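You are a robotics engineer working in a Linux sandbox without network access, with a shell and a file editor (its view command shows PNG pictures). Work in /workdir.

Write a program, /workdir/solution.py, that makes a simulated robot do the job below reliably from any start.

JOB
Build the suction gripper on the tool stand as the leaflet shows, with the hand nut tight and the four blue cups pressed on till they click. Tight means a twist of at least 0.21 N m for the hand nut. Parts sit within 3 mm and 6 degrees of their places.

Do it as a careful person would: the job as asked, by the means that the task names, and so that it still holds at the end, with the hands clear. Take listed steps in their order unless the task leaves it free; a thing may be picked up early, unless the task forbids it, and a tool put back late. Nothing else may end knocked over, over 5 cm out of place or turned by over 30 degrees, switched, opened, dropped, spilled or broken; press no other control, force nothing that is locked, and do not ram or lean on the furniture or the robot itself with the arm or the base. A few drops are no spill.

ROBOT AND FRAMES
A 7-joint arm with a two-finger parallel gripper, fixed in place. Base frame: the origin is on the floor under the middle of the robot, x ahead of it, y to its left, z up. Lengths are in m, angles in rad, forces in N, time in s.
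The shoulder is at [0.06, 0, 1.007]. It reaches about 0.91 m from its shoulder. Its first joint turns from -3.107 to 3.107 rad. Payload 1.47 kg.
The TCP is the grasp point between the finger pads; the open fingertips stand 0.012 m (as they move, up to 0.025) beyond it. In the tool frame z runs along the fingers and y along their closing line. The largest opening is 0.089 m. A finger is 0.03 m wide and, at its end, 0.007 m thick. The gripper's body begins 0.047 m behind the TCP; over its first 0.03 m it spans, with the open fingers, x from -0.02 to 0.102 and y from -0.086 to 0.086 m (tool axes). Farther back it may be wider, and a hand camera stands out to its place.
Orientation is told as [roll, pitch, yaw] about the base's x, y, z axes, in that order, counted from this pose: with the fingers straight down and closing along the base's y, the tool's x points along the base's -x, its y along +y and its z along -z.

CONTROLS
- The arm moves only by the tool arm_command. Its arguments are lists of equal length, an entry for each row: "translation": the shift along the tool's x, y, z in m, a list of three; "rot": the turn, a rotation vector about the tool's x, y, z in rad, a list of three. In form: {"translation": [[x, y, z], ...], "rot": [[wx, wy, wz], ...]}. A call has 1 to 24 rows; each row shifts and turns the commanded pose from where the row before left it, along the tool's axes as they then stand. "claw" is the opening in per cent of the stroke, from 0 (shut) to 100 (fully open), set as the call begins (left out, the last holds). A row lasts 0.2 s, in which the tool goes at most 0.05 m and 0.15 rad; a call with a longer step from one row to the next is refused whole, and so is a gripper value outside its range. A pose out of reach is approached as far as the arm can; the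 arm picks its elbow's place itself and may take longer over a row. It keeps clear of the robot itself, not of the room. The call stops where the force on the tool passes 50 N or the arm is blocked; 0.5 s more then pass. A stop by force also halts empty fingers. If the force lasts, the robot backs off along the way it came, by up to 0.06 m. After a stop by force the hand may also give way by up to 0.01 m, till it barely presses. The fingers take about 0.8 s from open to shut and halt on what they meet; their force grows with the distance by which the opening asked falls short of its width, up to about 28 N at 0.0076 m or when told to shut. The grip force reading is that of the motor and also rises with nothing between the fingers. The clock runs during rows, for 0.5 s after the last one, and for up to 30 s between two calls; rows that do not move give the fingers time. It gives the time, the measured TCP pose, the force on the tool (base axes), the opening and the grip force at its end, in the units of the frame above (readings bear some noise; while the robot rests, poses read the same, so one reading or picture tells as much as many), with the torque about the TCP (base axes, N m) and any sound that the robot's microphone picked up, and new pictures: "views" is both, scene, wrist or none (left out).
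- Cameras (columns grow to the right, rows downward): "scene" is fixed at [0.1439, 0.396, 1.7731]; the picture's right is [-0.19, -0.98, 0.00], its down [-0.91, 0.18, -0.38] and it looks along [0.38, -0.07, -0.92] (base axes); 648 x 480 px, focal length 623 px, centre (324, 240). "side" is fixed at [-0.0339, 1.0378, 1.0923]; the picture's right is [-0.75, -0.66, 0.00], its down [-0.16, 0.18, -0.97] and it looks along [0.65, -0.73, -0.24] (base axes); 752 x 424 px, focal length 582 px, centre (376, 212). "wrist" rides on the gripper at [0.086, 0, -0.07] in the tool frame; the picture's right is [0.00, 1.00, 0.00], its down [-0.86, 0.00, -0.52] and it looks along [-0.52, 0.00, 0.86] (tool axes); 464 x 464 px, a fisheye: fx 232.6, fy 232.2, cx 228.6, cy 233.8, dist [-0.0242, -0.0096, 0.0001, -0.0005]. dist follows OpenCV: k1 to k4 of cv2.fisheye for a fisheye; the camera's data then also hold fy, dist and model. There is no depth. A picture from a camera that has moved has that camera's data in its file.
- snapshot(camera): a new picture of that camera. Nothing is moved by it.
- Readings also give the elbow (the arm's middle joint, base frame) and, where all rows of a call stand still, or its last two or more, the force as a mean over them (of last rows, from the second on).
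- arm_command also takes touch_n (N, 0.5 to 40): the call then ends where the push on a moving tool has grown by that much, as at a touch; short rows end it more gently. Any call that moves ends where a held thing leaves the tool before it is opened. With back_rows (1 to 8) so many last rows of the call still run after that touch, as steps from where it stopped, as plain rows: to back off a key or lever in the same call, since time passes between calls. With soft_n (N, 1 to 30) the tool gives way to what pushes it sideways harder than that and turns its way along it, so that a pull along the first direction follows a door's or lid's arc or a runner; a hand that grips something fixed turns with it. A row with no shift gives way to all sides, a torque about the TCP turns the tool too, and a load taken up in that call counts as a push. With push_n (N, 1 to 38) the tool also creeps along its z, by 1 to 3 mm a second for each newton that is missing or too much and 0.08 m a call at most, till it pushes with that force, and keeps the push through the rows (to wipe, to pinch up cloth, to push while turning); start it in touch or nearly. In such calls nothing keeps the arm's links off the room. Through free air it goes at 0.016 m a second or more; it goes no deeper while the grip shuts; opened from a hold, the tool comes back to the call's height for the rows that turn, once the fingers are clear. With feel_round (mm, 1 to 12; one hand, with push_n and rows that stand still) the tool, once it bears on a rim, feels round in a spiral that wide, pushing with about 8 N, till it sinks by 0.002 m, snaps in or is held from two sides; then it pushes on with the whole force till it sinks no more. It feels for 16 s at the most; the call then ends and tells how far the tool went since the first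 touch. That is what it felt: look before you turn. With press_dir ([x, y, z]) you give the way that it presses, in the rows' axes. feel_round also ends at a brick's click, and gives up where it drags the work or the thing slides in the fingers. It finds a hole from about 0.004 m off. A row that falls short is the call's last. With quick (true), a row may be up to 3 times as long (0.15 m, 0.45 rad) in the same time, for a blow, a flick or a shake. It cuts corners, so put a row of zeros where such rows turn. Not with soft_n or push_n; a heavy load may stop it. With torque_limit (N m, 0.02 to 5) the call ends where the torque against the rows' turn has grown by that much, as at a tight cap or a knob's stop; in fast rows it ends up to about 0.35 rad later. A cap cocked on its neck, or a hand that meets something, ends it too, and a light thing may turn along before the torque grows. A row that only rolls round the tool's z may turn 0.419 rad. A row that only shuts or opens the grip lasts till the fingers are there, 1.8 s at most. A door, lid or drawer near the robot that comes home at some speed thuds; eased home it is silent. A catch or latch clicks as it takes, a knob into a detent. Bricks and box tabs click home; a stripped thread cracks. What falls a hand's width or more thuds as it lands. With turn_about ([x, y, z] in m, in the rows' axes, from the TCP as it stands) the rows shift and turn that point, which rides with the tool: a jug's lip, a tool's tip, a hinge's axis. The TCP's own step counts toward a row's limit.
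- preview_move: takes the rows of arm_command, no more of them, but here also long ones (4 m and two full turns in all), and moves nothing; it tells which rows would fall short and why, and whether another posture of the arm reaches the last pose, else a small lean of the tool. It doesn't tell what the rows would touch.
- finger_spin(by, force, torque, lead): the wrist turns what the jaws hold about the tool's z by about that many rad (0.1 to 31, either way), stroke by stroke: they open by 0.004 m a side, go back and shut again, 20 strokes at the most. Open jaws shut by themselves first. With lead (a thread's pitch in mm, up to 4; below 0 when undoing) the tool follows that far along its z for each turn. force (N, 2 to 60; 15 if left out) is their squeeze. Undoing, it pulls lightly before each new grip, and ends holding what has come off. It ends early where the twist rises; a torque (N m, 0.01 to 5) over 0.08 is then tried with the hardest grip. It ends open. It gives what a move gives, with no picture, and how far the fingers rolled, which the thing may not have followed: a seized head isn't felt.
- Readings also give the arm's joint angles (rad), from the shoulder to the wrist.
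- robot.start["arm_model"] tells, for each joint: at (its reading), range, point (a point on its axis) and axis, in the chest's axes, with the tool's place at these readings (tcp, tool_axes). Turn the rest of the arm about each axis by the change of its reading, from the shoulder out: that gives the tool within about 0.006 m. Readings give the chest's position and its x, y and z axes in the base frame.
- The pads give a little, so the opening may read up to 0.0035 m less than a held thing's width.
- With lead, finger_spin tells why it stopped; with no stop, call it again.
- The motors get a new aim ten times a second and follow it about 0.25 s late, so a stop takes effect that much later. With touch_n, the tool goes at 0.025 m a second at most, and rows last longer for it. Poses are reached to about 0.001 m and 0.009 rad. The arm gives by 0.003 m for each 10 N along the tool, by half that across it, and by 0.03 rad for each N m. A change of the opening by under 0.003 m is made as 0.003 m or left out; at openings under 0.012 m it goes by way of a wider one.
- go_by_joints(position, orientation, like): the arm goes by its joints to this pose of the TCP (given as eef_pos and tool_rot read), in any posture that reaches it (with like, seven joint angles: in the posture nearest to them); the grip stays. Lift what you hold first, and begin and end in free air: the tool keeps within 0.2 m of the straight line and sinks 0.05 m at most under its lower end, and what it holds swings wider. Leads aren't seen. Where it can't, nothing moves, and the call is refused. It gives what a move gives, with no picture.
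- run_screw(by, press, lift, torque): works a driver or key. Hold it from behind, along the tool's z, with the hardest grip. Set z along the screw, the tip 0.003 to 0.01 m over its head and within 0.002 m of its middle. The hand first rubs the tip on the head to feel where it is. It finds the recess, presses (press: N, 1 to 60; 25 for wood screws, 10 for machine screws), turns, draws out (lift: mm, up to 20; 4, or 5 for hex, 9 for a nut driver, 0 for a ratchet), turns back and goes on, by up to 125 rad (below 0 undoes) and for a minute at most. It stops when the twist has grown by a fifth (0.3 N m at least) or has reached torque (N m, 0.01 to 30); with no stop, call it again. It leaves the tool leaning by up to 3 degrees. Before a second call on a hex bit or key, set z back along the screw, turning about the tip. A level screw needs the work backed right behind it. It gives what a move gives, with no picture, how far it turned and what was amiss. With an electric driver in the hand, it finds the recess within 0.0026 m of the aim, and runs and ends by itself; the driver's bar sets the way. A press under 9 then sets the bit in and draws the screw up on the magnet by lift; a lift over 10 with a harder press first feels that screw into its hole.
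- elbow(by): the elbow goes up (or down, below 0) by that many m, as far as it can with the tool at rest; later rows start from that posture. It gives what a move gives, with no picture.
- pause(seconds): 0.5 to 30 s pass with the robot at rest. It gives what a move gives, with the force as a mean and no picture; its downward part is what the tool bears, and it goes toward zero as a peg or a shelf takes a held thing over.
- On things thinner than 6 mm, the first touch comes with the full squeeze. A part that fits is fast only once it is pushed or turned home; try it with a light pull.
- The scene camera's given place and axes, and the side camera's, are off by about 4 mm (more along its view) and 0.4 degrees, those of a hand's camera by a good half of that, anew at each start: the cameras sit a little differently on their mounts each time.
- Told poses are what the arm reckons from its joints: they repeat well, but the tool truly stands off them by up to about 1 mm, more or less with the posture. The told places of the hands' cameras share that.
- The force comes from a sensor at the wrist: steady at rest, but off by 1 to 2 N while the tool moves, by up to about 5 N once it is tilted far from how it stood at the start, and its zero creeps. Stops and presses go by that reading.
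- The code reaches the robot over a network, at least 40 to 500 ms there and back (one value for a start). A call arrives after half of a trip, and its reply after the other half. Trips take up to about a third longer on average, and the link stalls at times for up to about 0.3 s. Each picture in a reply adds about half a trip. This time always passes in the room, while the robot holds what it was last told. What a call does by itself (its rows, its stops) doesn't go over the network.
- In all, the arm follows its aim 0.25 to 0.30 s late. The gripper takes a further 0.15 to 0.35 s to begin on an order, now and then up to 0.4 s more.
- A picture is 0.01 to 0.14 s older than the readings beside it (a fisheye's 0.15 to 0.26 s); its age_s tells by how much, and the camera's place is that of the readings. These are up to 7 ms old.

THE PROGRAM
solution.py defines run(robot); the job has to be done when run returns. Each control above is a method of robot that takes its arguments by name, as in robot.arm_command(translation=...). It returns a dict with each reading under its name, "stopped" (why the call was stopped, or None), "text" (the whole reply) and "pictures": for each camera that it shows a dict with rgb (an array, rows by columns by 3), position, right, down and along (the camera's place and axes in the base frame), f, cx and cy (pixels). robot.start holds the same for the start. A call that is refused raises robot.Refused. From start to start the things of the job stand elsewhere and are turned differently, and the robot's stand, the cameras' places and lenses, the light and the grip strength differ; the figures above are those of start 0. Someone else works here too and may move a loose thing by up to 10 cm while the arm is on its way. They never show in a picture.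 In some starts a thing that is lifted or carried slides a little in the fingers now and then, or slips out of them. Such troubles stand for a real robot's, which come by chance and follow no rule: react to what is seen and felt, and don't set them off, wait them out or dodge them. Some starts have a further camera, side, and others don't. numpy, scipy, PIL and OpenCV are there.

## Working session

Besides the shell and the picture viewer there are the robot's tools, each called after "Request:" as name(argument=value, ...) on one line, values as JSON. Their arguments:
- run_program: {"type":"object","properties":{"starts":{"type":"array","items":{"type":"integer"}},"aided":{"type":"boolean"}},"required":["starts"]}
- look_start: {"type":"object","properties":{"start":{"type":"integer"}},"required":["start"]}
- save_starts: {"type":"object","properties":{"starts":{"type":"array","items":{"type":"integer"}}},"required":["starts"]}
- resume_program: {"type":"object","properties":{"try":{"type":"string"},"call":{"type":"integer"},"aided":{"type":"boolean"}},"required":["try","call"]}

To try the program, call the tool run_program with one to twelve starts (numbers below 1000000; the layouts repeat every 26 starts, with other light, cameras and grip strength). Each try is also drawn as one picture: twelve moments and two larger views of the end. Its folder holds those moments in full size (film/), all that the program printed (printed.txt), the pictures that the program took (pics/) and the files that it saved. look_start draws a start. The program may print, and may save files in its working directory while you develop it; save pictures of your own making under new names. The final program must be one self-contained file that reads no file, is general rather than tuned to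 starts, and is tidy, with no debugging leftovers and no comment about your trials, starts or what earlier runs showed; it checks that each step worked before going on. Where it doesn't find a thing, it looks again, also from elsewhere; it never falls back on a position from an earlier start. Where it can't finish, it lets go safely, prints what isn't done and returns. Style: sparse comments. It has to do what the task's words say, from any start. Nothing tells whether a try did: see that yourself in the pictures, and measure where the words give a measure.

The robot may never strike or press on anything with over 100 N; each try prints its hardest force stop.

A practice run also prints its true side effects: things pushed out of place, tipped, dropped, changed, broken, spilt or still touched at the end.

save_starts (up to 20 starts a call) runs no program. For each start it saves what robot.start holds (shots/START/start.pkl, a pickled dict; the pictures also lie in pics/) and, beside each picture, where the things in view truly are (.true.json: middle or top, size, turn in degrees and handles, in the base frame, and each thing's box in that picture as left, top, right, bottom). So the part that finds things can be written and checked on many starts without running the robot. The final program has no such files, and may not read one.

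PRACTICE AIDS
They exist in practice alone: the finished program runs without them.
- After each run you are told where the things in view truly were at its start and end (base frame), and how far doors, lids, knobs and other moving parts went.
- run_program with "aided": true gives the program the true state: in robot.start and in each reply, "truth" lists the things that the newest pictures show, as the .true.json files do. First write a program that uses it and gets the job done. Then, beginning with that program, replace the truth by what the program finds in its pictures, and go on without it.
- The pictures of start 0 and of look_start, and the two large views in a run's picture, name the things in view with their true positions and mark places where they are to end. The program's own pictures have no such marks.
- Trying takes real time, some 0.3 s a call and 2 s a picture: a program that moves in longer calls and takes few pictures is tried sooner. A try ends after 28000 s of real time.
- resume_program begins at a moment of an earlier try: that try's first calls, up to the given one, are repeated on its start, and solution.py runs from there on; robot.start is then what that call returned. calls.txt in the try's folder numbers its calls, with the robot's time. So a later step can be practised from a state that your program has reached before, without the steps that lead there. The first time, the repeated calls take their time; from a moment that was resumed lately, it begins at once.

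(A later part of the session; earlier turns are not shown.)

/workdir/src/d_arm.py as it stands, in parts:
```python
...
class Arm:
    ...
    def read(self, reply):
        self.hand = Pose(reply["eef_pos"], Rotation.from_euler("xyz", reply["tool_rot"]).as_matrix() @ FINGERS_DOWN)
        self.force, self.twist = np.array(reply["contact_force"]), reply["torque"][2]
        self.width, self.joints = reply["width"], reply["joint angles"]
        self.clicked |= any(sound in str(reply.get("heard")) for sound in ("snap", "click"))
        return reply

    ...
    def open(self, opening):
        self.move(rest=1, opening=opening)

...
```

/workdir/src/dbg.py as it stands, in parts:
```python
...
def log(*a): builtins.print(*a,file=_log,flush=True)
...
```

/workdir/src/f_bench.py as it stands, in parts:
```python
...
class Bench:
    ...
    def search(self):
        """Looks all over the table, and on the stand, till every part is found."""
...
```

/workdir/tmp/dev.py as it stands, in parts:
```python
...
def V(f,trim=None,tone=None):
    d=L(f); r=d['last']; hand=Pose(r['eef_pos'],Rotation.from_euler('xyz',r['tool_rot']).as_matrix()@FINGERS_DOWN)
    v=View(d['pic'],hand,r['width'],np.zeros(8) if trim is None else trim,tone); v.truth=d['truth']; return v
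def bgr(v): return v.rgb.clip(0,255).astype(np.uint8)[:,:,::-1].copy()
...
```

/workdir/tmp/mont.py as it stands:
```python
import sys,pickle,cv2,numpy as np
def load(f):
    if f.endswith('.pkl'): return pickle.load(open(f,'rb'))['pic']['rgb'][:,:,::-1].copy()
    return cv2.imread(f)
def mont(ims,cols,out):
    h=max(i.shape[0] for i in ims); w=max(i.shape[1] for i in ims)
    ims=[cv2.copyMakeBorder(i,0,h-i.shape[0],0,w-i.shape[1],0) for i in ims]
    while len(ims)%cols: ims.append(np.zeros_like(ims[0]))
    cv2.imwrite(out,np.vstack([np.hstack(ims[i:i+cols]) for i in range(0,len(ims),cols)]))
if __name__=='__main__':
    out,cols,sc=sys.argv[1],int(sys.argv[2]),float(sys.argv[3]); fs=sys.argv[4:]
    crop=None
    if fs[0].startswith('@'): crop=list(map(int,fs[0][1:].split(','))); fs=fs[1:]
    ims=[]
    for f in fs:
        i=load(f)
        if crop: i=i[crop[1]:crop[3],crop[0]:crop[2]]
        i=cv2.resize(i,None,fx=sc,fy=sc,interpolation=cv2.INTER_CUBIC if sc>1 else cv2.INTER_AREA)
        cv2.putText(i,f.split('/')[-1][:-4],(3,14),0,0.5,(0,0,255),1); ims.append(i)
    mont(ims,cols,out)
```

View /workdir/tmp/a.png

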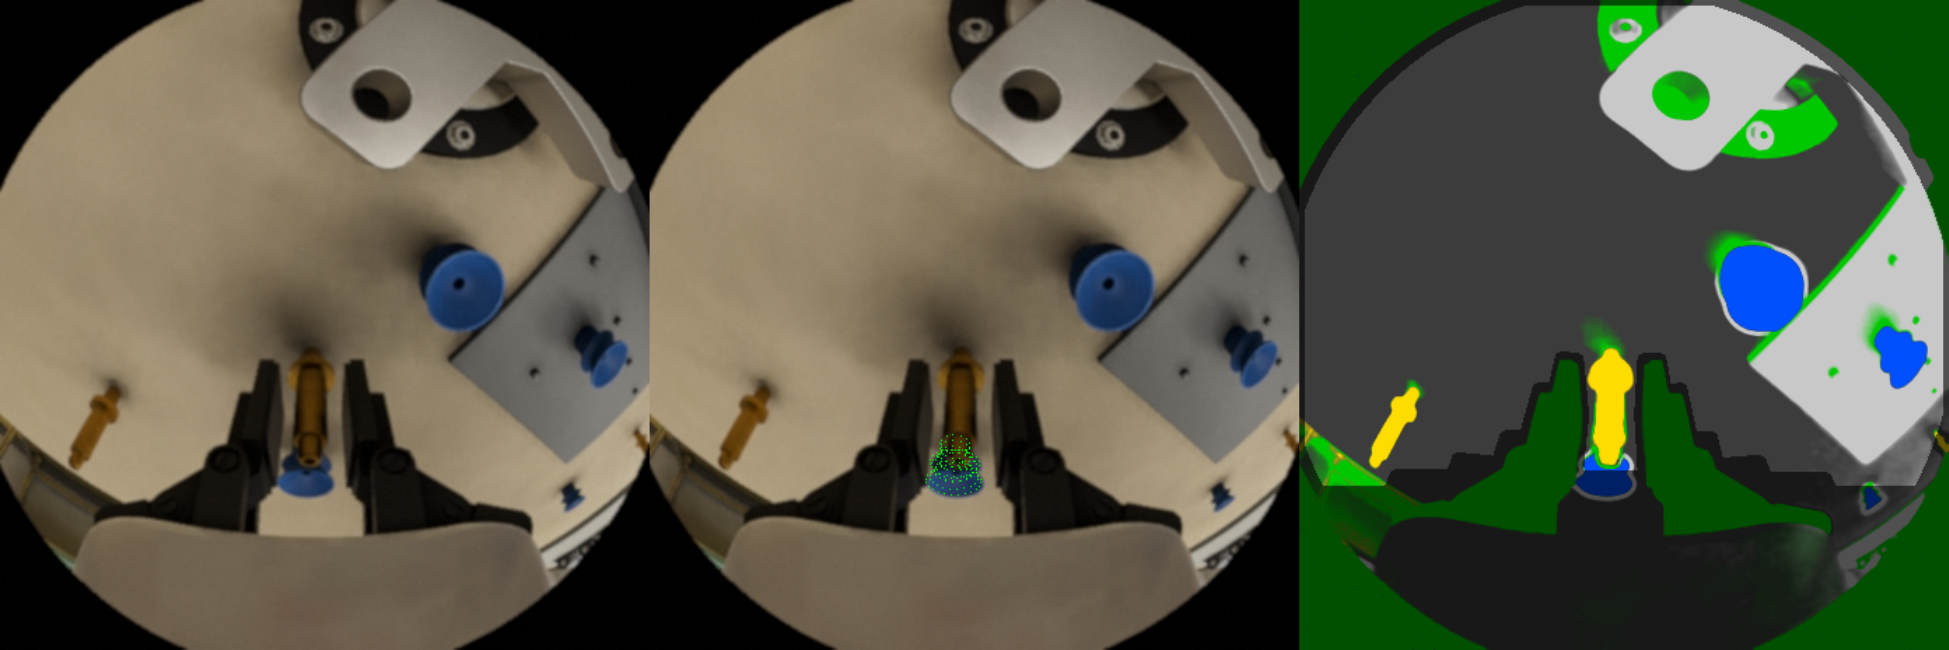

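```bash
cd /workdir && sed -n '/^\[25\] move_aside/,/^\[94\]/p' runs/023_start274/log.txt | cut -c1-200 | grep -v 'fit@\|step' | head -75
```

```text
[25] move_aside cup [700.  252.5   0. ] y0.0 a[-0. -0.] t=72.5
  plan cup 0.5s cost 5.40 swivel -1.01 tilt 0.30 -> [358.4 376.    0. ] swivel 0.00 lean 0.00
[25] take  t=72.5
  .26 arm n17 claw=47.4 p[696.7 255.7  98.5] F[-0.1, -0.2, -0.1] T0.01 w42.4 j-0.4  
  +28 arm n9 touch_n=6 p[696.5 255.4  37. ] F[-1.6, -0.5, 4.5] T-0.02 w42.9 j-0.4  
  .29 arm n2  p[696.9 255.8  36.8] F[-5.6, -1.7, 11.1] T-0.06 w43.9 j-0.4  
  .30 arm n2  p[697.2 256.1  36.5] F[-8.4, -1.0, 17.6] T-0.11 w44.5 j-0.4  
  .31 arm n2  p[697.1 256.4  36.6] F[-9.3, -1.0, 23.8] T-0.14 w44.7 j-0.4  
  .32 arm n2  p[696.4 254.4  36. ] F[-13.3, -3.2, 30.3] T-0.12 w45.2 j-0.4  
HITCH the arm doesn't get there
[32] recover t=85.4
  .33 arm n1 claw=51 p[697.  255.4  36.6] F[-0.2, 0.0, 0.0] T0.0 w45.5 j-0.4  
  .34 arm n8  p[693.6 253.1  94.1] F[-0.1, -0.1, -0.1] T0.0 w45.5 j-0.4  
[34] inspect t=89.8
  .35 arm n16 claw=33.8 p[584.8 134.8 175.9] F[0.0, -0.1, 0.0] T0.0 w30.4 j-0.1  
  .37 arm n8 claw=33.8 p[518.2 289.3 175.1] F[0.0, -0.1, 0.0] T0.01 w30.4 j-0.0  
  plan stem 0.4s cost 0.84 swivel -0.00 tilt 0.00 -> [690.3 250.5  40.3] swivel 0.00 lean 0.00
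  plan cup 0.7s None
[38] examine cup [700.  252.7   0. ] y0.0 a[-0. -0.] t=96.0
  .39 arm n6 claw=33.8 p[587.3 300.  115.4] F[-0.2, 0.1, 0.0] T-0.01 w30.4 j-0.1  
  .41 arm n8 claw=33.8 p[649.4 141.7 115.1] F[0.1, 0.0, -0.1] T0.0 w30.4 j0.4  
[42] move_aside cup [700.3 251.9  -0. ] y0.0 a[-0. -0.] t=101.7
  plan cup 0.5s cost 5.11 swivel -1.01 tilt 0.30 -> [358.4 376.    0. ] swivel 0.00 lean 0.00
[42] take  t=101.7
  .43 arm n15 claw=47.4 p[697.5 253.5  98.9] F[-0.1, 0.0, -0.3] T0.0 w42.4 j-0.2  
  .45 arm n2  p[695.5 255.3  99. ] F[-0.1, -0.2, -0.4] T0.01 w42.4 j-0.2  
  +46 arm n9 touch_n=6 p[696.  255.7  37.1] F[-1.9, -0.2, 4.4] T-0.02 w42.9 j-0.2  
  .47 arm n2  p[696.1 255.9  37. ] F[-3.2, -0.6, 10.5] T-0.04 w43.2 j-0.2  
  .48 arm n2  p[695.4 254.8  36.4] F[-5.0, -1.0, 16.2] T-0.09 w43.9 j-0.2  
  .49 arm n2  p[695.6 255.   36.2] F[-6.8, -1.8, 20.8] T-0.11 w44.5 j-0.2  
  .50 arm n2  p[695.8 255.1  36. ] F[-9.7, -2.9, 25.8] T-0.09 w45.2 j-0.2  
HITCH the arm doesn't get there
[50] recover t=115.1
  .51 arm n1 claw=51 p[695.8 255.6  36.4] F[-0.1, 0.0, 0.0] T0.01 w45.5 j-0.2  
  .52 arm n8  p[692.9 253.1  95.5] F[0.0, -0.3, -0.4] T0.0 w45.5 j-0.2  
[52] inspect t=119.6
  .53 arm n16 claw=33.8 p[586.  134.3 175.9] F[0.1, -0.1, 0.1] T0.02 w29.6 j0.2  
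  .55 arm n8 claw=33.8 p[518.5 290.1 175.7] F[0.1, 0.1, -0.2] T0.0 w29.6 j0.2  
  plan stem 0.8s cost 0.85 swivel -0.00 tilt 0.00 -> [690.3 250.5  40.3] swivel 0.00 lean 0.00
  plan cup 2.3s None
[56] examine cup [699.  252.7  -0. ] y0.0 a[-0.  0.] t=125.9
  .57 arm n6 claw=33.8 p[586.7 299.5 115.3] F[-0.1, -0.1, -0.1] T0.02 w29.6 j0.1  
  .59 arm n8 claw=33.8 p[648.8 141.5 116. ] F[-0.2, -0.1, -0.1] T0.01 w29.6 j0.4  
[60] move_aside cup [699.8 252.2   0. ] y0.0 a[-0. -0.] t=132.6
  plan cup 0.6s cost 5.74 swivel -0.40 tilt 0.45 -> [358.4 376.    0. ] swivel 0.00 lean 0.00
[60] take  t=132.6
  .61 arm n9 claw=47.4 p[693.9 252.1  99.8] F[-0.1, -0.1, -0.2] T0.01 w42.4 j0.0  
  .63 arm n2  p[692.6 253.2 100. ] F[0.0, -0.2, -0.3] T0.01 w42.4 j-0.0  
  +64 arm n9 touch_n=6 p[692.7 253.4  34.3] F[-0.1, 0.1, 0.0] T-0.01 w42.4 j-0.1  
  .65 arm n2  p[692.6 252.7  32.6] F[-0.1, -0.1, 0.0] T0.01 w42.4 j-0.1  
  .67 arm n1 claw=0 p[693.2 251.7  33.3] F[1.6, -2.0, 0.8] T0.04 w20.3 j-0.1  
  held@68 cup [699.8 251.8   2.6] y178.6 a[-0.  -0.1] d[ 0.8 -0.2 -1.7] | err [-1.2 -0.2  2.1] tilt 1
  .69 arm n4  p[692.2 252.6  48.1] F[0.3, 0.3, -0.2] T-0.03 w20.0 j-0.0  
  .70 arm n2  p[692.1 252.4  68.2] F[0.0, -0.3, -0.3] T0.02 w20.0 j-0.0  
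[70] set_down  t=146.8
  .71 arm n24  p[452.5 336.5 146.6] F[-0.3, -0.3, -0.1] T0.01 w20.0 j0.3  
  .72 arm n16  p[354.3 370.8  61.7] F[-0.1, 0.0, -0.4] T0.01 w20.3 j-0.0  
  held@73 cup [358.5 375.9  27.8] y-128.7 a[-0.2  0.1] d[-1.4  0.1  2.9] | err [-0.6 -0.  -1.7] tilt 0
  +74 arm n7 touch_n=4 p[354.4 370.9  42.6] F[0.0, 0.2, -0.5] T-0.01 w20.3 j-0.2  
  +75 arm n10 touch_n=2.5 p[354.9 370.9  33. ] F[-0.2, -0.2, 0.3] T0.01 w20.3 j-0.2  STOP stopped in row 10: the force on the tool changed by as much as was asked; the commanded pose now lies on the r
  .76 pau n0 seconds=0.6 p[354.9 370.9  33. ] F[-0.1, -0.2, -0.2] T0.01 w20.3 j-0.2  
  .77 arm n1 claw=47.4 p[354.9 370.9  33.1] F[0.0, 0.0, 0.2] T0.01 w42.4 j-0.2  
  .78 arm n3  p[354.5 370.3  72.7] F[0.0, -0.2, -0.2] T0.02 w42.4 j0.1  
  plan stem 0.7s cost 0.83 swivel -0.00 tilt 0.00 -> [690.3 250.5  40.3] swivel 0.00 lean 0.00
[78] examine manifold [512.3 363.9   0. ] y-7.5 a[0. 0.] t=164.9
  .79 arm n8 claw=33.8 p[390.3 375.7 116. ] F[-0.1, -0.3, -0.2] T0.03 w29.6 j0.2  
  .81 arm n8 claw=33.8 p[496.8 242.5 116.3] F[0.0, -0.2, 0.0] T0.03 w29.6 j1.0  
  plan manifold 0.0s cost 0.19 swivel 0.80 tilt 0.20 -> [640.3 250.4  35.1] swivel -0.40 lean 0.00
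[82] take  t=170.2
  .83 arm n12 claw=42.8 p[506.5 322.9  98.1] F[-0.1, -0.3, -0.2] T0.02 w37.7 j1.0  
  .85 arm n2  p[507.3 321.6  98.3] F[-0.1, -0.3, -0.3] T0.02 w37.7 j1.0  
  .86 arm n2  p[507.8 322.7  98.2] F[-0.4, -0.2, -0.2] T0.01 w37.7 j1.0  
  .87 arm n2  p[506.6 322.8  98.3] F[-0.2, -0.1, -0.3] T0.01 w37.7 j1.0  
  +88 arm n9 touch_n=6 p[506.7 322.5  32.4] F[-0.6, 0.0, -0.3] T0.0 w37.7 j0.8  
  .89 arm n2  p[506.7 322.3  30.2] F[-0.3, -0.1, -0.2] T0.0 w37.7 j0.8  
```

```bash
cd /workdir && sed -n '/^\[380\] mount/,/^\[413\]/p' runs/023_start271/log.txt | cut -c1-260 | grep -v 'step' | head -62
```

```text
[380] mount  t=795.7
  .381 arm n24  p[598.8 310.8 174.9] F[0.0, 0.5, -0.3] T0.0 w20.0 j0.3  
  .382 arm n8  p[642.2 301.6 149.1] F[0.1, 0.1, -0.1] T0.01 w28.1 j0.3  
  .383 arm n2  p[641.1 299.9 141.4] F[-0.4, 0.2, 0.0] T0.01 w29.1 j0.3  
  .384 arm n2  p[641.9 301.3 140.3] F[0.2, 0.1, -0.1] T0.01 w29.1 j0.3  
  held@385 cup [641.  301.1 112.1] y-152.5 a[-0. -0.] d[ 0.  -0.1 -2. ] | err [-1.   0.1  0.6] tilt 1
  fit@385 line_up group [-0.6 -0.1  0. ] y-0.0 a[0. 0.] d[-0.6 -0.1 -0. ] s0.80 
  .386 arm n2  p[641.4 300.2 139.3] F[0.1, 0.0, 0.0] T0.01 w29.1 j0.3  
  +387 arm n14 touch_n=3 p[640.7 300.6 121.3] F[0.4, 1.4, 2.2] T0.01 w29.1 j0.3  
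  +388 arm n3 push_n=20 feel_round=4 p[640.6 301.6 120. ] F[1.4, -1.1, 6.9] T0.01 w29.1 j0.3 {'the tool went since the first touch': [-0.0002, 0.0008, -0.0011]} 
  .389 arm n5  p[638.4 302.2 133. ] F[-0.1, 0.3, 0.0] T0.01 w29.1 j0.3  
  .390 arm n2  p[641.4 301.5 139.6] F[0.1, -0.2, -0.2] T0.01 w29.1 j0.3  
  .391 arm n2  p[641.  300.4 139.1] F[0.3, 0.1, -0.3] T0.01 w29.1 j0.3  
  .392 arm n2  p[642.3 300.8 138.6] F[0.1, 0.1, -0.2] T0.01 w29.1 j0.3  
  held@393 cup [641.3 300.5 109.5] y-152.4 a[0.1 0.1] d[-0.   0.1  1. ] | err [-1.6 -0.5 -1. ] tilt 1
  fit@393 line_up group [-0.6 -0.   0. ] y-0.0 a[-0.  0.] d[-0.6 -0.   0. ] s0.79 
  .394 arm n2  p[641.1 300.2 138.7] F[0.1, 0.3, -0.1] T0.01 w29.1 j0.3  
  +395 arm n14 touch_n=3 p[640.9 300.7 124.8] F[-0.5, -0.1, -0.3] T0.01 w29.1 j0.3  STOP stopped in row 13: the force on the tool changed by as much as was asked; the commanded pose now lies on the row's line, as far along as the
  .396 pau n0 seconds=0.6 p[640.9 300.8 124.9] F[-0.7, -0.2, -0.7] T0.0 w29.1 j0.3  
  +397 arm n3 push_n=20 feel_round=4 p[641.5 301.9 118.8] F[-1.4, -1.1, 9.0] T0.01 w28.9 j0.3 {'the tool went since the first touch': [0.0001, 0.0009, -0.0015]} 
  .398 arm n6  p[638.7 302.  131.1] F[0.1, 0.0, -0.4] T0.0 w28.9 j0.3  
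  .399 arm n2  p[641.9 300.8 138.2] F[0.2, 0.1, -0.3] T0.01 w28.9 j0.3  
  .400 arm n2  p[642.2 300.9 139.8] F[0.2, 0.1, -0.1] T0.0 w28.9 j0.3  
  .401 arm n2  p[642.  300.7 138.6] F[-0.1, -0.1, 0.0] T0.01 w28.9 j0.3  
  held@402 cup [641.2 300.2 112.2] y-152.5 a[ 0.1 -0. ] d[ 0.   0.4 -1.7] | err [-0.8 -0.8 -0.3] tilt 1
  fit@402 line_up group [-0.5 -0.2  0. ] y-0.0 a[0. 0.] d[-0.5 -0.2 -0. ] s0.80 
  .403 arm n2  p[641.1 301.6 137.7] F[-0.1, 0.0, -0.1] T0.01 w28.9 j0.3  
  .404 arm n2  p[641.1 300.  137.4] F[0.1, 0.0, -0.2] T0.01 w28.9 j0.3  
  .405 arm n2  p[640.9 301.2 137.2] F[-0.2, 0.3, -0.3] T0.01 w28.9 j0.3  
  +406 arm n14 touch_n=3 p[641.2 301.1 118.9] F[-0.1, 0.0, 0.8] T0.01 w28.9 j0.3  STOP stopped in row 14: the force on the tool changed by as much as was asked; the commanded pose now lies on the row's line, as far along as the
  .407 pau n0 seconds=0.6 p[641.2 301.2 119. ] F[-0.1, 0.0, 0.5] T0.01 w28.9 j0.3  
  +408 arm n3 push_n=20 feel_round=4 p[641.9 302.4 117.2] F[0.1, -1.4, 8.2] T0.01 w28.9 j0.3 {'the tool went since the first touch': [0.0002, 0.001, -0.0018]} 
  .409 arm n5  p[640.  302.8 129.9] F[0.2, 0.1, -0.3] T0.0 w28.9 j0.3  
HITCH the cup does not go on
[409] recover t=890.2
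  .410 arm n4  p[640.3 303.1 165.7] F[0.1, 0.1, 0.0] T0.0 w28.9 j0.3  
[410] set_down  t=891.7
  +411 arm n24  p[418.7 349.2 170. ] F[0.2, 0.1, 0.1] T0.01 w0.0 j0.4 {'heard': 'thud, thud'} STOP stopped in row 18: the held thing left the tool; the commanded pose is now the measured one
  .412 pau n0 seconds=0.6 p[418.9 349.2 170. ] F[-0.1, 0.2, 0.1] T0.01 w0.0 j0.4  
HITCH the part left the fingers
[412] recover t=897.2
  .413 arm n1 claw=33.8 p[418.9 349.2 170.1] F[0.1, 0.3, 0.1] T0.01 w29.9 j0.4  
[413] inspect t=899.0
```

```bash
cd /workdir && cat > tmp/c1.py <<'E'
import re,glob,sys
for d in sorted(glob.glob('/workdir/runs/'+sys.argv[1]+'*')):
    L=open(d+'/log.txt').read().split('\n'); out=[]
    P=lambda l:[float(x) for x in re.search(r'p\[([^\]]*)\]',l).group(1).split()]
    F=lambda l:eval(re.search(r'F(\[[^\]]*\])',l).group(1))
    for i,l in enumerate(L):
        if 'push_n=20 feel' in l:
            j=max(k for k in range(i) if 'held@' in L[k]); m=re.search(r'cup \[([^\]]*)\]',L[j])
            if not m: out.append('?'); continue
            foot=float(m.group(1).split()[2]); h0=P([L[k] for k in range(j) if ' p[' in L[k]][-1])[2]
            e=re.search(r'err \[([^\]]*)\]',L[j]); e=float(e.group(1).split()[2]) if e else 0
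            t=[L[k] for k in range(j,i) if 'touch_n' in L[k]][-1]
            w=re.search(r' w([\d.]+)',l).group(1)
            out.append(f"{foot-e-h0+P(t)[2]:.0f}>{foot-e-h0+P(l)[2]:.0f}/w{w[:2]}/F{F(l)[2]:.0f}{'S' if 'snap' in l else ' NO'}")
    print(d[-12:],' | '.join(out))
E
python tmp/c1.py 02[0-3]; grep -h 'push_n=20 feel' runs/02[0-3]*/log.txt | grep -o 'STOP.*' | cut -c1-140 | sort | uniq -c
```

```text
020_start209 94>92/w29/F8 NO | 100>91/w28/F0S | 93>92/w29/F8 NO | 101>91/w29/F0S | 98>91/w29/F8 NO | 100>91/w29/F0S | 93>91/w28/F8 NO | 100>90/w28/F2S
020_start212 93>91/w29/F9 NO | 100>91/w29/F0S | 93>92/w29/F10 NO | 92>91/w28/F9 NO | 101>92/w28/F1S | 95>91/w28/F10 NO | 100>91/w28/F1S | 93>91/w29/F1S
020_start215 
020_start218 
021_start210 93>92/w29/F8 NO | 92>91/w29/F7 NO | 100>92/w29/F-1S | 100>91/w28/F0S | 97>91/w28/F-0S
021_start211 98>93/w29/F8 NO | 101>91/w29/F-0S | 97>92/w29/F9 NO | 100>92/w29/F0S | 93>92/w29/F8 NO | 95>92/w29/F5 NO | 100>91/w29/F1S | 98>92/w28/F6 NO | 104>91/w28/F1S
021_start213 97>92/w29/F1S | 94>91/w28/F1S | 97>91/w28/F8 NO | 101>91/w28/F2S | 93>92/w29/F9 NO | 100>91/w29/F1S
021_start214 93>92/w29/F8 NO | 97>90/w29/F0S | 99>91/w29/F2S | 100>92/w29/F1S | 99>91/w29/F1S
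021_start241 100>91/w29/F0S | 98>92/w29/F1S | 100>91/w29/F0S | 100>91/w28/F1S
021_start244 93>91/w29/F-0S | 99>91/w29/F1S | 93>90/w28/F0S | 99>91/w28/F2S
022_start210 92>91/w28/F7 NO | 100>91/w28/F-1S
023_start260 
023_start268 92>90/w29/F0S | 97>91/w29/F7 NO | 101>93/w29/F2 NO | 100>91/w28/F8 NO | 99>91/w28/F0S | 100>92/w29/F0S | 96>91/w29/F8 NO | 104>91/w29/F-1S
023_start269 92>91/w28/F8 NO | 100>91/w28/F1S | 100>92/w29/F1S | 100>92/w29/F1S | 93>92/w29/F8 NO | 101>92/w29/F1S
023_start271 92>90/w28/F7 NO | 104>91/w28/F0S | 92>91/w29/F7 NO | 97>91/w28/F9 NO | 93>91/w28/F8 NO | 93>91/w28/F9 NO | 93>90/w28/F9 NO | 100>92/w28/F4 NO | 92>90/w28/F8 NO | 100>91/w28/F1S | 99>91/w29/F0S | 103>74/w9./F8 NO | 103>41/w8./F9 NO | 94>13/w8./F0 NO | 98>91/w28/F2S
023_start272 99>91/w28/F0S | 93>92/w29/F8 NO | 104>90/w29/F1S | 93>91/w28/F9 NO | 102>92/w28/F4 NO | 100>91/w28/F2S | 93>92/w28/F8 NO | 102>91/w28/F0S
023_start273 99>91/w29/F2S | 100>93/w29/F4 NO | 100>91/w28/F6 NO | 100>91/w28/F1S | 99>92/w28/F7 NO | 92>91/w28/F9 NO | 100>92/w28/F0S | 99>92/w29/F1S
023_start274 99>91/w29/F1S | 97>91/w28/F1S | 98>91/w28/F7 NO | 92>89/w28/F17 NO | 102>90/w28/F0S | 94>91/w29/F8 NO | 100>91/w29/F1S
023_start275 93>92/w28/F7 NO | 100>91/w28/F1S | 97>91/w29/F6 NO | ? | 93>91/w29/F-0S
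023_start276 99>91/w28/F1S | 100>91/w28/F1S | 99>91/w29/F1S | 99>91/w28/F1S
     67 STOP stopped in row 3: it sank and bears again, or is held from two sides; the commanded pose is now the measured one
```

```bash
cd /workdir && sed -n '/^\[547\] move_aside/,/^\[646\]/p' runs/023_start271/log.txt | cut -c1-220 | grep -v 'step\|follow\|claw=33.8' | head -120
```

```text
[547] move_aside cup [415.8 481.   13.8] y97.8 a[ 7.6 56.6] t=1175.7
  plan cup 0.0s None
  plan cup 0.0s None
  plan cup 0.1s cost 0.35 swivel 0.49 tilt 0.00 -> [358.4 376.    0. ] swivel -1.80 lean -1.49
[547] take  t=1175.7
  .548 arm n11 claw=47.4 p[417.5 496.1  96.2] F[0.1, 0.1, -0.1] T0.02 w42.4 j0.1  
  fit@549 sight cup [415.5 481.7  13.8] y97.8 a[ 7.7 56.6] d[-0.3  0.8 -0. ] s0.92 | err [0.3 1.1 0.9] tilt 86
  +550 arm n8 touch_n=6 p[417.6 496.3  32.1] F[0.1, 0.3, -0.2] T0.02 w42.4 j0.1  
  .551 arm n2  p[417.4 496.1  29.8] F[0.0, 0.2, -0.2] T0.02 w42.4 j0.1  
  fit@552 sight cup [415.7 481.8  13.8] y98.1 a[ 7.3 56.6] d[ 0.2  0.  -0. ] s0.91 | err [0.5 1.1 0.9] tilt 86
  .553 arm n1 claw=0 p[417.5 496.1  29.9] F[0.1, 0.1, -0.1] T0.02 w20.0 j0.1  
  held@554 cup [415.6 483.3  16.1] y-99.3 a[ 7.6 56.4] d[ 1.4 -0.3 -2.2] | err [0.3 3.6 3.7] tilt 86
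  .555 arm n4  p[417.5 496.2  45.2] F[0.0, 0.3, 0.0] T0.02 w20.0 j0.1  
  .556 arm n2  p[417.4 495.9  64.2] F[0.2, -0.1, -0.3] T0.02 w20.0 j0.1  
[556] set_down  t=1189.2
  .557 arm n24  p[359.8 375.7  58.9] F[0.2, 0.3, -0.2] T0.02 w20.0 j-0.3  
  .558 arm n2  p[359.9 376.   59. ] F[0.1, 0.3, 0.0] T0.02 w20.0 j-0.3  
  held@559 cup [351.9 386.   46.9] y126.7 a[ 35.  -45.2] d[ 0.2  0.3 -1.7] | err [ 2.2 -2.6  4.9] tilt 85
  .560 arm n2  p[358.3 375.7  59. ] F[0.1, 0.1, -0.2] T0.02 w20.0 j-0.4  
  +561 arm n8 touch_n=4 p[358.4 375.7  36.3] F[-0.1, 0.0, -0.1] T0.03 w20.0 j-0.3  
  +562 arm n10 touch_n=2.5 p[358.7 375.7  30. ] F[-0.1, 0.2, 0.1] T0.03 w20.0 j-0.3  STOP stopped in row 9: the force on the tool changed by as much as was asked; the commanded pose now lies on the row's line, as far alo
  .563 pau n0 seconds=0.6 p[358.6 375.6  30. ] F[0.1, 0.0, 0.1] T0.03 w20.0 j-0.3  
  .564 arm n1 claw=47.4 p[358.7 375.7  30. ] F[0.0, -0.1, -0.1] T0.03 w41.6 j-0.3  
  .565 arm n3  p[359.5 375.2  69.9] F[0.1, 0.0, -0.2] T0.02 w41.6 j-0.4  
[565] examine cup [349.9 386.1  15.2] y133.8 a[ 35.5 -44.7] t=1205.9
  spot cup ['0.72 [351.3 388.8  11.7] y-60.0 a[ 28.4 -49.2]']
  fit@570 <genexpr> cup [349.8 388.2  13.3] y140.0 a[ 34.9 -45.3] d[-0.3  2.  -2.2] s0.89 | err [-0.   0.6  0.1] tilt 86
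  fit@570 <genexpr> cup [349.8 388.3  13.2] y-74.6 a[ 34.9 -45.3] d[-0.   0.4  0.7] s0.91 | err [-0.   0.6  0. ] tilt 86
[570] move_aside cup [349.8 388.3  13.2] y-74.6 a[ 34.9 -45.3] t=1214.8
  plan cup 0.3s cost 6.23 swivel 1.35 tilt 0.90 -> [358.4 376.    0. ] swivel 0.00 lean 0.00
[570] take  t=1214.8
  .571 arm n19 claw=47.4 p[366.1 367.9  99.3] F[0.4, 1.3, -1.7] T0.17 w41.6 j-1.8  
  fit@572 sight cup [349.  388.2  13.2] y-75.0 a[ 34.6 -45.5] d[-0.9 -0.1  0. ] s0.85 | err [-0.9  0.5  0. ] tilt 86
  .573 arm n2  p[365.5 367.1  98.5] F[0.8, 1.4, -1.5] T0.22 w41.6 j-1.8  
  .574 arm n2  p[364.2 366.8  98.3] F[0.8, 1.4, -1.4] T0.21 w41.6 j-1.8  
  .575 arm n2  p[365.4 367.   98.1] F[0.8, 1.5, -1.6] T0.21 w41.6 j-1.8  
  +576 arm n9 touch_n=6 p[364.8 367.6  29.5] F[0.4, 1.5, -1.6] T0.18 w41.6 j-2.0  
  .577 arm n2  p[364.9 367.4  28.7] F[0.5, 1.4, -1.6] T0.18 w41.6 j-2.0  
  fit@578 sight cup [348.9 388.   13.2] y-74.5 a[ 35.  -45.2] d[ 0.  -0.1  0. ] s0.83 | err [-0.9  0.4  0. ] tilt 86
  .579 arm n1 claw=0 p[364.8 367.4  28.7] F[0.5, 1.5, -1.6] T0.18 w20.0 j-2.0  
  held@580 cup [349.  388.1  15.4] y-52.2 a[ 34.6 -45.3] d[ 1.7  0.  -1.4] | err [ 0.2 -0.5  2.9] tilt 86
  .581 arm n4  p[364.5 367.4  43.5] F[0.6, 1.5, -1.9] T0.19 w20.0 j-1.9  
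  .582 arm n2  p[365.3 366.9  63.8] F[0.6, 1.5, -1.7] T0.2 w20.0 j-1.9  
[582] set_down  t=1233.4
  .583 arm n21  p[366.1 382.6  60.1] F[0.2, 0.0, 0.9] T0.03 w20.0 j-1.6  
HITCH the arm doesn't get there
[583] recover t=1237.7
  .584 arm n8  p[367.2 382.6 141.1] F[0.0, 0.2, 0.8] T0.04 w20.0 j-1.6  
  .585 arm n16  p[431.5 256.  275.9] F[-0.6, -0.5, -1.7] T0.03 w20.0 j-1.0  
  .586 go_ n0  p[431.7 255.8 275.5] F[-1.0, -0.4, -1.4] T0.0 w20.0 j0.5  
[586] set_down  t=1248.0
  .587 arm n22  p[389.3 367.2  56.9] F[0.4, 0.5, 1.4] T0.05 w20.0 j0.6  
  held@588 cup [381.6 358.6  30.7] y-131.8 a[1.8 1.8] d[-0.4 -0.1 -0.6] | err [2.  2.  1.2] tilt 1
  +589 arm n6 touch_n=4 p[389.  367.1  40.5] F[0.1, 0.5, 1.4] T0.06 w20.0 j0.6  
  +590 arm n11 touch_n=2.5 p[389.  367.2  30.2] F[0.0, 0.4, 1.7] T0.06 w20.0 j0.6  
  .591 arm n1 claw=47.4 p[389. 367.  30.] F[0.2, 0.2, 1.4] T0.04 w42.4 j0.6  
  .592 arm n3  p[388.3 366.3  69.8] F[0.0, 0.5, 1.2] T0.08 w42.4 j0.6  
[592] inspect t=1261.0
[596] examine cup [379.8 356.9   3.1] y-131.9 a[-0. -0.] t=1268.0
  fit@600 <genexpr> cup [380.3 356.8   0.7] y-131.9 a[-1.3 -0.4] d[ 0.2 -0.2 -2.5] s0.96 | err [1.  0.7 0.2] tilt 0
  fit@600 measure cup [379.9 356.6   0. ] y-131.9 a[-0. -0.] d[-0.1 -0.   0. ] s0.97 | err [ 0.9  0.6 -0.5] tilt 0
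  plan cup 0.2s cost 0.00 swivel -0.00 tilt 0.00 -> [591.4 351.   91.8] swivel 0.00 lean 0.00
[600] take  t=1275.3
  .601 arm n8 claw=47.4 p[379.2 356.2  95.3] F[-0.1, 0.2, 0.1] T0.03 w42.4 j1.0  
  fit@602 sight cup [379.2 356.4   0. ] y-131.9 a[0. 0.] d[-0.6 -0.3  0. ] s0.90 | err [ 0.2  0.4 -0.5] tilt 0
  +603 arm n8 touch_n=6 p[379.7 356.3  31.4] F[0.0, 0.0, 0.5] T0.03 w42.4 j0.9  
  .604 arm n2  p[379.8 356.4  29.6] F[0.0, 0.3, 0.3] T0.03 w42.4 j0.8  
  fit@605 sight cup [378.9 355.7   0. ] y-131.9 a[0. 0.] d[-0.4 -0.6  0. ] s0.56 | err [-0.1 -0.3 -0.5] tilt 0
  .606 arm n1 claw=0 p[379.7 356.4  30. ] F[-0.4, 0.3, 1.6] T0.04 w20.0 j0.8  
  held@607 cup [378.9 355.6  -0.2] y-131.9 a[ 0. -0.] d[ 0.  -0.   0.6] | err [-0.1 -0.4 -0.7] tilt 0
  .608 arm n4  p[379.8 356.   45. ] F[0.3, 0.1, 0.1] T0.03 w20.0 j0.9  
  .609 arm n2  p[379.1 356.4  64.7] F[0.1, 0.2, -0.3] T0.04 w23.7 j0.9  
[609] mount  t=1287.6
  .610 arm n24  p[579.5 351.6 174.3] F[-0.2, 0.4, 0.0] T0.03 w9.1 j0.8  
  .611 arm n6  p[592.7 351.7 148.2] F[0.0, 0.2, -0.1] T0.03 w9.1 j0.8  
  .612 arm n2  p[593.2 351.2 140.8] F[-0.1, 0.3, 0.1] T0.03 w9.1 j0.8  
  .613 arm n2  p[592.1 351.9 140.8] F[0.2, 0.2, 0.2] T0.03 w9.1 j0.8  
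  held@614 cup [591.2 351.2  78.7] y-146.6 a[ 0.1 -0.1] d[-0.   0.2 31.9] | err [-49.8  50.2 -12.8] tilt 0
  fit@614 line_up group [-0.4 -0.5 -0. ] y-0.0 a[-0. -0.] d[-0.4 -0.5  0. ] s0.78 
  .615 arm n5  p[591.6 350.8 173.2] F[-0.2, 0.2, -0.1] T0.03 w9.1 j0.8  
  .616 arm n2  p[591.7 350.8 171.9] F[0.0, 0.2, -0.2] T0.03 w9.1 j0.8  
  .617 arm n2  p[591.8 350.8 172.1] F[0.0, 0.1, -0.3] T0.03 w9.1 j0.8  
  +618 arm n14 touch_n=3 p[591.9 350.7 152.4] F[0.0, 0.0, -0.3] T0.04 w9.1 j0.8  
  +619 arm n3 push_n=20 feel_round=4 p[593.4 347.2 123.1] F[2.9, 3.6, 7.5] T0.01 w9.1 j0.7 {'the tool went since the first touch': [0.0016, -0.003, 0.0003]} 
  .620 arm n13  p[592.4 345.7 167.3] F[-0.1, 0.2, 0.0] T0.03 w8.8 j0.7  
  .621 arm n2  p[591.9 352.2 172.2] F[0.2, 0.1, 0.1] T0.04 w8.8 j0.7  
  .622 arm n2  p[593.4 351.9 172. ] F[-0.1, 0.1, -0.3] T0.03 w8.8 j0.7  
  .623 arm n2  p[592.2 352.1 173.3] F[0.1, -0.1, -0.4] T0.03 w8.8 j0.7  
  .624 arm n2  p[592.1 351.8 172.1] F[0.0, -0.1, 0.0] T0.03 w8.8 j0.7  
  held@625 cup [590.8 351.2  79.5] y-146.6 a[ 0.4 -0.1] d[ 0.2  0.1 30.5] | err [-50.1  50.2 -12. ] tilt 0
  fit@625 line_up group [ 0.2  0.  -0. ] y0.0 a[-0.  0.] d[0.1 0.  0. ] s0.80 
  .626 arm n5  p[593.  351.9 203.6] F[0.0, 0.1, -0.2] T0.03 w8.8 j0.7  
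  +627 arm n14 touch_n=3 p[593.9 352.  183.4] F[-0.2, 0.1, -0.3] T0.04 w8.8 j0.7  
  +628 arm n3 push_n=20 feel_round=4 p[591.6 350.2 121.7] F[0.3, -3.4, 9.3] T0.03 w8.8 j0.7 {'the tool went since the first touch': [-0.0021, -0.0019, -0.001]} 
  .629 arm n21  p[589.6 351.6 199. ] F[-0.1, -0.2, 0.3] T0.03 w8.8 j0.7  
  .630 arm n2  p[592.3 352.3 202.9] F[-0.2, -0.3, 0.1] T0.04 w8.8 j0.7  
  held@631 cup [591.  351.2  88.5] y-146.5 a[0.3 0.4] d[ 0.2 -0.3 21.8] | err [-49.9  50.3  -3. ] tilt 0
  fit@631 line_up group [-0.   0.1 -0. ] y0.0 a[-0. -0.] d[-0.   0.1 -0. ] s0.83 
  .632 arm n4  p[592.2 351.9 224.4] F[0.2, 0.1, 0.0] T0.03 w8.8 j0.7  
  +633 arm n14 touch_n=3 p[592.1 351.8 205.1] F[-0.1, 0.2, 0.3] T0.04 w8.3 j0.7  
  .634 arm n3 push_n=20 feel_round=4 p[592.  352.1 124.7] F[-0.1, 0.1, 0.1] T0.04 w8.8 j0.6  
  .635 arm n24  p[592.5 352.7 218.4] F[-0.1, 0.1, -0.3] T0.04 w8.8 j0.6  
  .636 arm n2  p[592.8 352.6 226.6] F[0.1, -0.2, 0.0] T0.03 w8.8 j0.6  
HITCH the cup does not go on
[636] recover t=1390.2
  .637 arm n21  p[435.5 247.8 274.7] F[-0.8, -0.7, -1.4] T0.03 w8.8 j0.6  
  .638 go_ n0  p[435.5 247.8 274.7] F[-0.9, -0.7, -1.6] T0.03 w8.8 j0.6  
[638] set_down  t=1396.0
  .639 arm n16  p[380.9 357.3 143.3] F[0.1, 0.0, 0.0] T0.04 w8.8 j0.9  
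  held@640 cup None
  .641 arm n2  p[380.7 358.8 143.5] F[0.2, -0.1, 0.0] T0.04 w8.8 j0.9  
  .642 arm n2  p[381.6 358.  143.5] F[0.3, -0.1, 0.0] T0.03 w8.8 j0.9  
  +643 arm n8 touch_n=4 p[381.4 358.1 120.9] F[0.0, 0.1, 0.1] T0.04 w8.8 j0.9  
  +644 arm n11 touch_n=2.5 p[381.3 357.7 111.8] F[0.0, 0.1, 0.0] T0.04 w8.8 j0.9  
  .645 arm n1 claw=47.4 p[381.3 357.6 111.8] F[0.0, 0.0, 0.0] T0.03 w42.4 j0.9  
  .646 arm n3  p[381.4 358.2 151.5] F[0.1, -0.2, 0.0] T0.04 w42.4 j0.9  
[646] inspect t=1410.2
```

```bash
cd /workdir/tmp && cat > h2.py <<'E'
from dev import *
d='/workdir/runs/023_start271'
ims=[]
for n in (607,614,631,640):
    v=V(f'{d}/v{n:03d}.pkl'); ims.append(cv2.resize(bgr(v)[150:400,110:350],None,fx=2,fy=2,interpolation=cv2.INTER_CUBIC))
    print(n,v.hand.p,[(t['centre'],t['tilt']) for t in v.truth if 'cup' in t['name']])
cv2.imwrite('a.png',np.hstack(ims))
E
python h2.py
```

```text
607 [0.38  0.356 0.77 ] [([0.54, 0.3, 0.845], 0), ([0.591, 0.251, 0.845], 0), ([0.641, 0.301, 0.845], 0), ([0.379, 0.356, 0.754], 0)]
614 [0.592 0.352 0.881] [([0.54, 0.3, 0.845], 0), ([0.591, 0.251, 0.845], 0), ([0.641, 0.301, 0.845], 0), ([0.593, 0.352, 0.912], 0)]
631 [0.592 0.352 0.943] [([0.54, 0.3, 0.845], 0), ([0.591, 0.251, 0.845], 0), ([0.641, 0.301, 0.845], 0), ([0.592, 0.354, 0.974], 3)]
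640 [0.381 0.357 0.883] [([0.54, 0.3, 0.845], 0), ([0.591, 0.251, 0.845], 0), ([0.641, 0.301, 0.845], 0), ([0.381, 0.359, 0.915], 2)]
```

View /workdir/tmp/a.png

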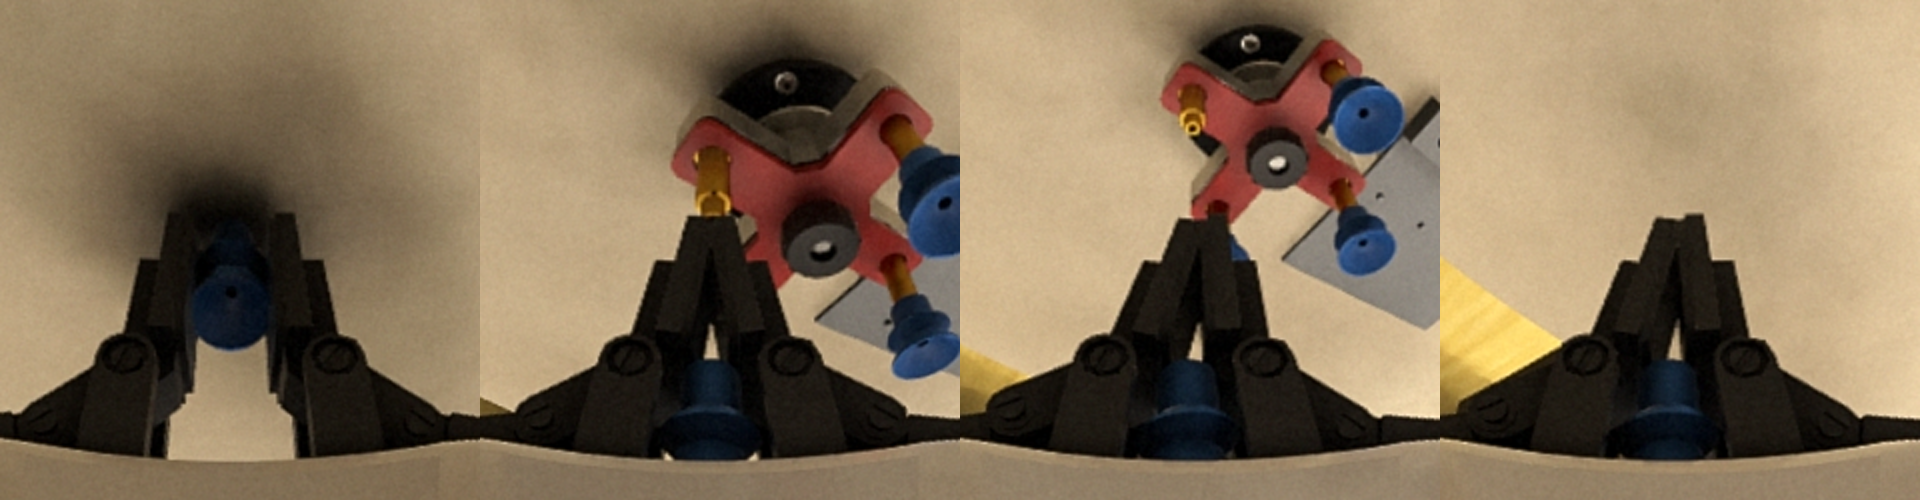

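```bash
cd /workdir && cat > tmp/c2.py <<'E'
import re,glob,sys
for d in sorted(glob.glob('/workdir/runs/'+sys.argv[1]+'*'))[:int(sys.argv[2])]:
    L=open(d+'/log.txt').read().split('\n')
    for i,l in enumerate(L):
        if l.startswith('  held@') and ' cup ' in l and 'claw=0 ' in L[i-1]:
            out=[]
            for m in L[i-1:i+22]:
                if m.startswith('['): out.append(m.split()[1][:3])
                r=re.search(r' p\[([^\]]*)\].* w([\d.]+)',m)
                if r: out.append(f"{float(r.group(1).split()[2]):.0f}:{r.group(2)}")
                if 'held@' in m and m is not l:
                    out.append('d'+(re.search(r' d\[([^\]]*)\]',m).group(1).split()[2] if ' d[' in m else '?')); break
            print(d[-3:],' '.join(out))
E
python tmp/c2.py 023 9
```

```text
268 32:19.9 47:19.9 67:19.9 set 63:19.9 61:19.9 d-0.1
268 33:20.3 48:19.9 67:19.9 set 62:19.9 d-0.1
268 30:19.9 44:19.9 64:19.9 mou 149:28.7 140:29.0 141:29.0 141:29.0 141:29.0 d-0.2
268 31:19.9 44:19.9 64:19.9 mou 150:27.6 150:29.0 140:29.0 141:29.0 140:29.0 141:29.0 d-2.6
268 30:19.9 45:19.9 65:19.9 mou 175:19.9 149:28.0 142:28.7 d-0.8
268 30:19.9 45:19.9 65:19.9 mou 148:28.7 142:29.0 d-0.2
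268 30:19.9 45:19.9 65:19.9 mou 147:19.9 149:28.7 140:29.0 d0.2
269 31:20.0 45:20.0 65:20.0 mou 149:28.7 141:29.3 141:29.3 d-1.5
269 30:20.0 44:20.0 65:20.0 mou 148:28.7 141:29.3 140:29.3 d-1.4
269 35:20.0 50:20.0 70:20.0 mou 148:28.7 140:29.3 141:29.3 141:29.3 d0.4
269 31:20.0 46:20.0 66:20.0 mou 147:20.0 148:28.7 141:29.3 142:29.3 141:29.3 142:29.3 d1.
271 30:20.0 45:20.0 64:20.0 set 60:20.0 d0.4
271 32:20.0 46:20.0 66:20.0 mou 150:27.6 150:28.9 142:28.9 d-1.1
271 30:20.0 45:20.0 64:20.0 mou 175:20.0 149:28.1 141:29.1 140:29.1 d-2.
271 30:20.0 45:20.0 65:20.0 mou 172:20.0 145:28.1 140:29.1 d-3.
271 30:19.5 44:19.5 64:19.5 mou 175:19.5 149:27.6 140:28.9 d0.2
271 36:20.0 51:20.0 71:20.0 mou 149:28.9 142:29.1 142:29.1 d-0.4
271 30:20.0 45:20.0 64:20.0 set 59:20.0 59:20.0 d-1.7
271 29:20.0 44:20.0 64:20.0 set 60:20.0 rec 141:20.0 276:20.0 276:20.0 set 57:20.0 d-0.6
271 30:20.0 45:20.0 65:23.7 mou 174:9.1 148:9.1 141:9.1 141:9.1 d31.9
271 29:20.0 44:19.5 64:19.5 set 59:19.5 59:19.5 d-2.2
271 28:20.0 43:20.0 63:20.0 set 57:20.0 d0.
271 30:20.0 45:20.0 65:20.0 mou 174:20.0 148:28.1 141:28.9 d0.8
272 32:20.1 46:20.1 67:20.1 set 87:20.1 62:20.1 d-2.
272 36:20.1 50:20.1 70:20.1 mou 149:28.5 141:28.9 d0.5
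272 30:20.1 45:20.1 65:20.1 mou 174:20.1 148:28.1 142:29.3 140:29.3 141:29.3 d-0.9
272 30:20.1 44:20.1 64:20.1 mou 148:20.1 150:20.1 141:27.7 d-3.8
272 30:20.1 45:20.1 64:20.1 mou 148:20.1 149:20.1 140:27.7 141:28.9 140:28.9 140:28.9 d-4.5
273 31:20.5 45:20.5 65:20.5 set 115:20.5 59:20.5 d-1.3
273 30:20.0 45:20.0 66:20.0 mou 148:28.8 141:29.2 141:29.2 141:29.2 141:29.2 d-0.4
273 30:20.0 45:20.0 65:20.0 mou 148:26.9 149:29.2 141:29.2 d0.1
273 35:20.0 49:20.0 69:20.0 mou 174:20.0 149:28.3 140:29.2 d-0.
273 30:20.0 45:20.0 64:20.0 mou 147:20.0 149:28.3 140:29.2 141:29.2 d-1.7
274 33:20.3 48:20.0 68:20.0 set 147:20.0 62:20.3 d2.9
274 30:20.0 45:20.0 65:20.0 mou 148:28.9 140:29.1 d-0.7
274 30:20.0 44:20.0 65:20.0 mou 173:20.0 147:28.1 140:28.9 d0.2
274 31:20.0 45:20.0 65:20.0 mou 148:20.0 149:28.9 141:29.1 d-2.
274 31:20.0 45:20.0 66:20.0 mou 175:20.0 149:28.3 142:29.1 142:29.1 140:29.1 142:29.1 d-1.2
275 30:19.9 45:19.9 65:19.9 mou 147:28.3 141:29.0 140:29.0 141:29.0 140:29.0 d-0.1
275 35:19.9 49:19.9 69:19.9 mou 149:28.7 141:29.0 140:29.0 140:29.0 140:29.0 d-1.8
275 30:19.9 44:19.9 64:19.9 mou 175:19.9 149:28.3 140:29.0 140:29.0 140:29.0 140:29.0 d-0.3
275 30:19.9 46:19.9 65:19.9 mou 120:3.2 120:2.8 rec 120:30.1 149:30.1 ins 176:30.1 176:30.1 ste exa 116:30.1 116:30.1
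276 31:19.6 44:19.9 64:19.6 mou 148:28.3 140:28.8 d-1.8
276 32:19.9 46:19.9 66:19.9 set 228:19.9 57:19.9 57:19.9 d1.5
276 29:19.9 44:19.9 63:19.9 set 62:19.9 d-0.6
276 30:19.6 45:23.2 64:19.9 mou 174:19.9 149:27.7 141:28.8 d-1.1
276 31:19.9 45:19.9 64:19.9 mou 176:19.9 150:28.0 141:29.1 d1.3
276 30:19.9 45:19.9 65:19.9 mou 175:19.6 149:19.6 141:27.2 d-5.8
```

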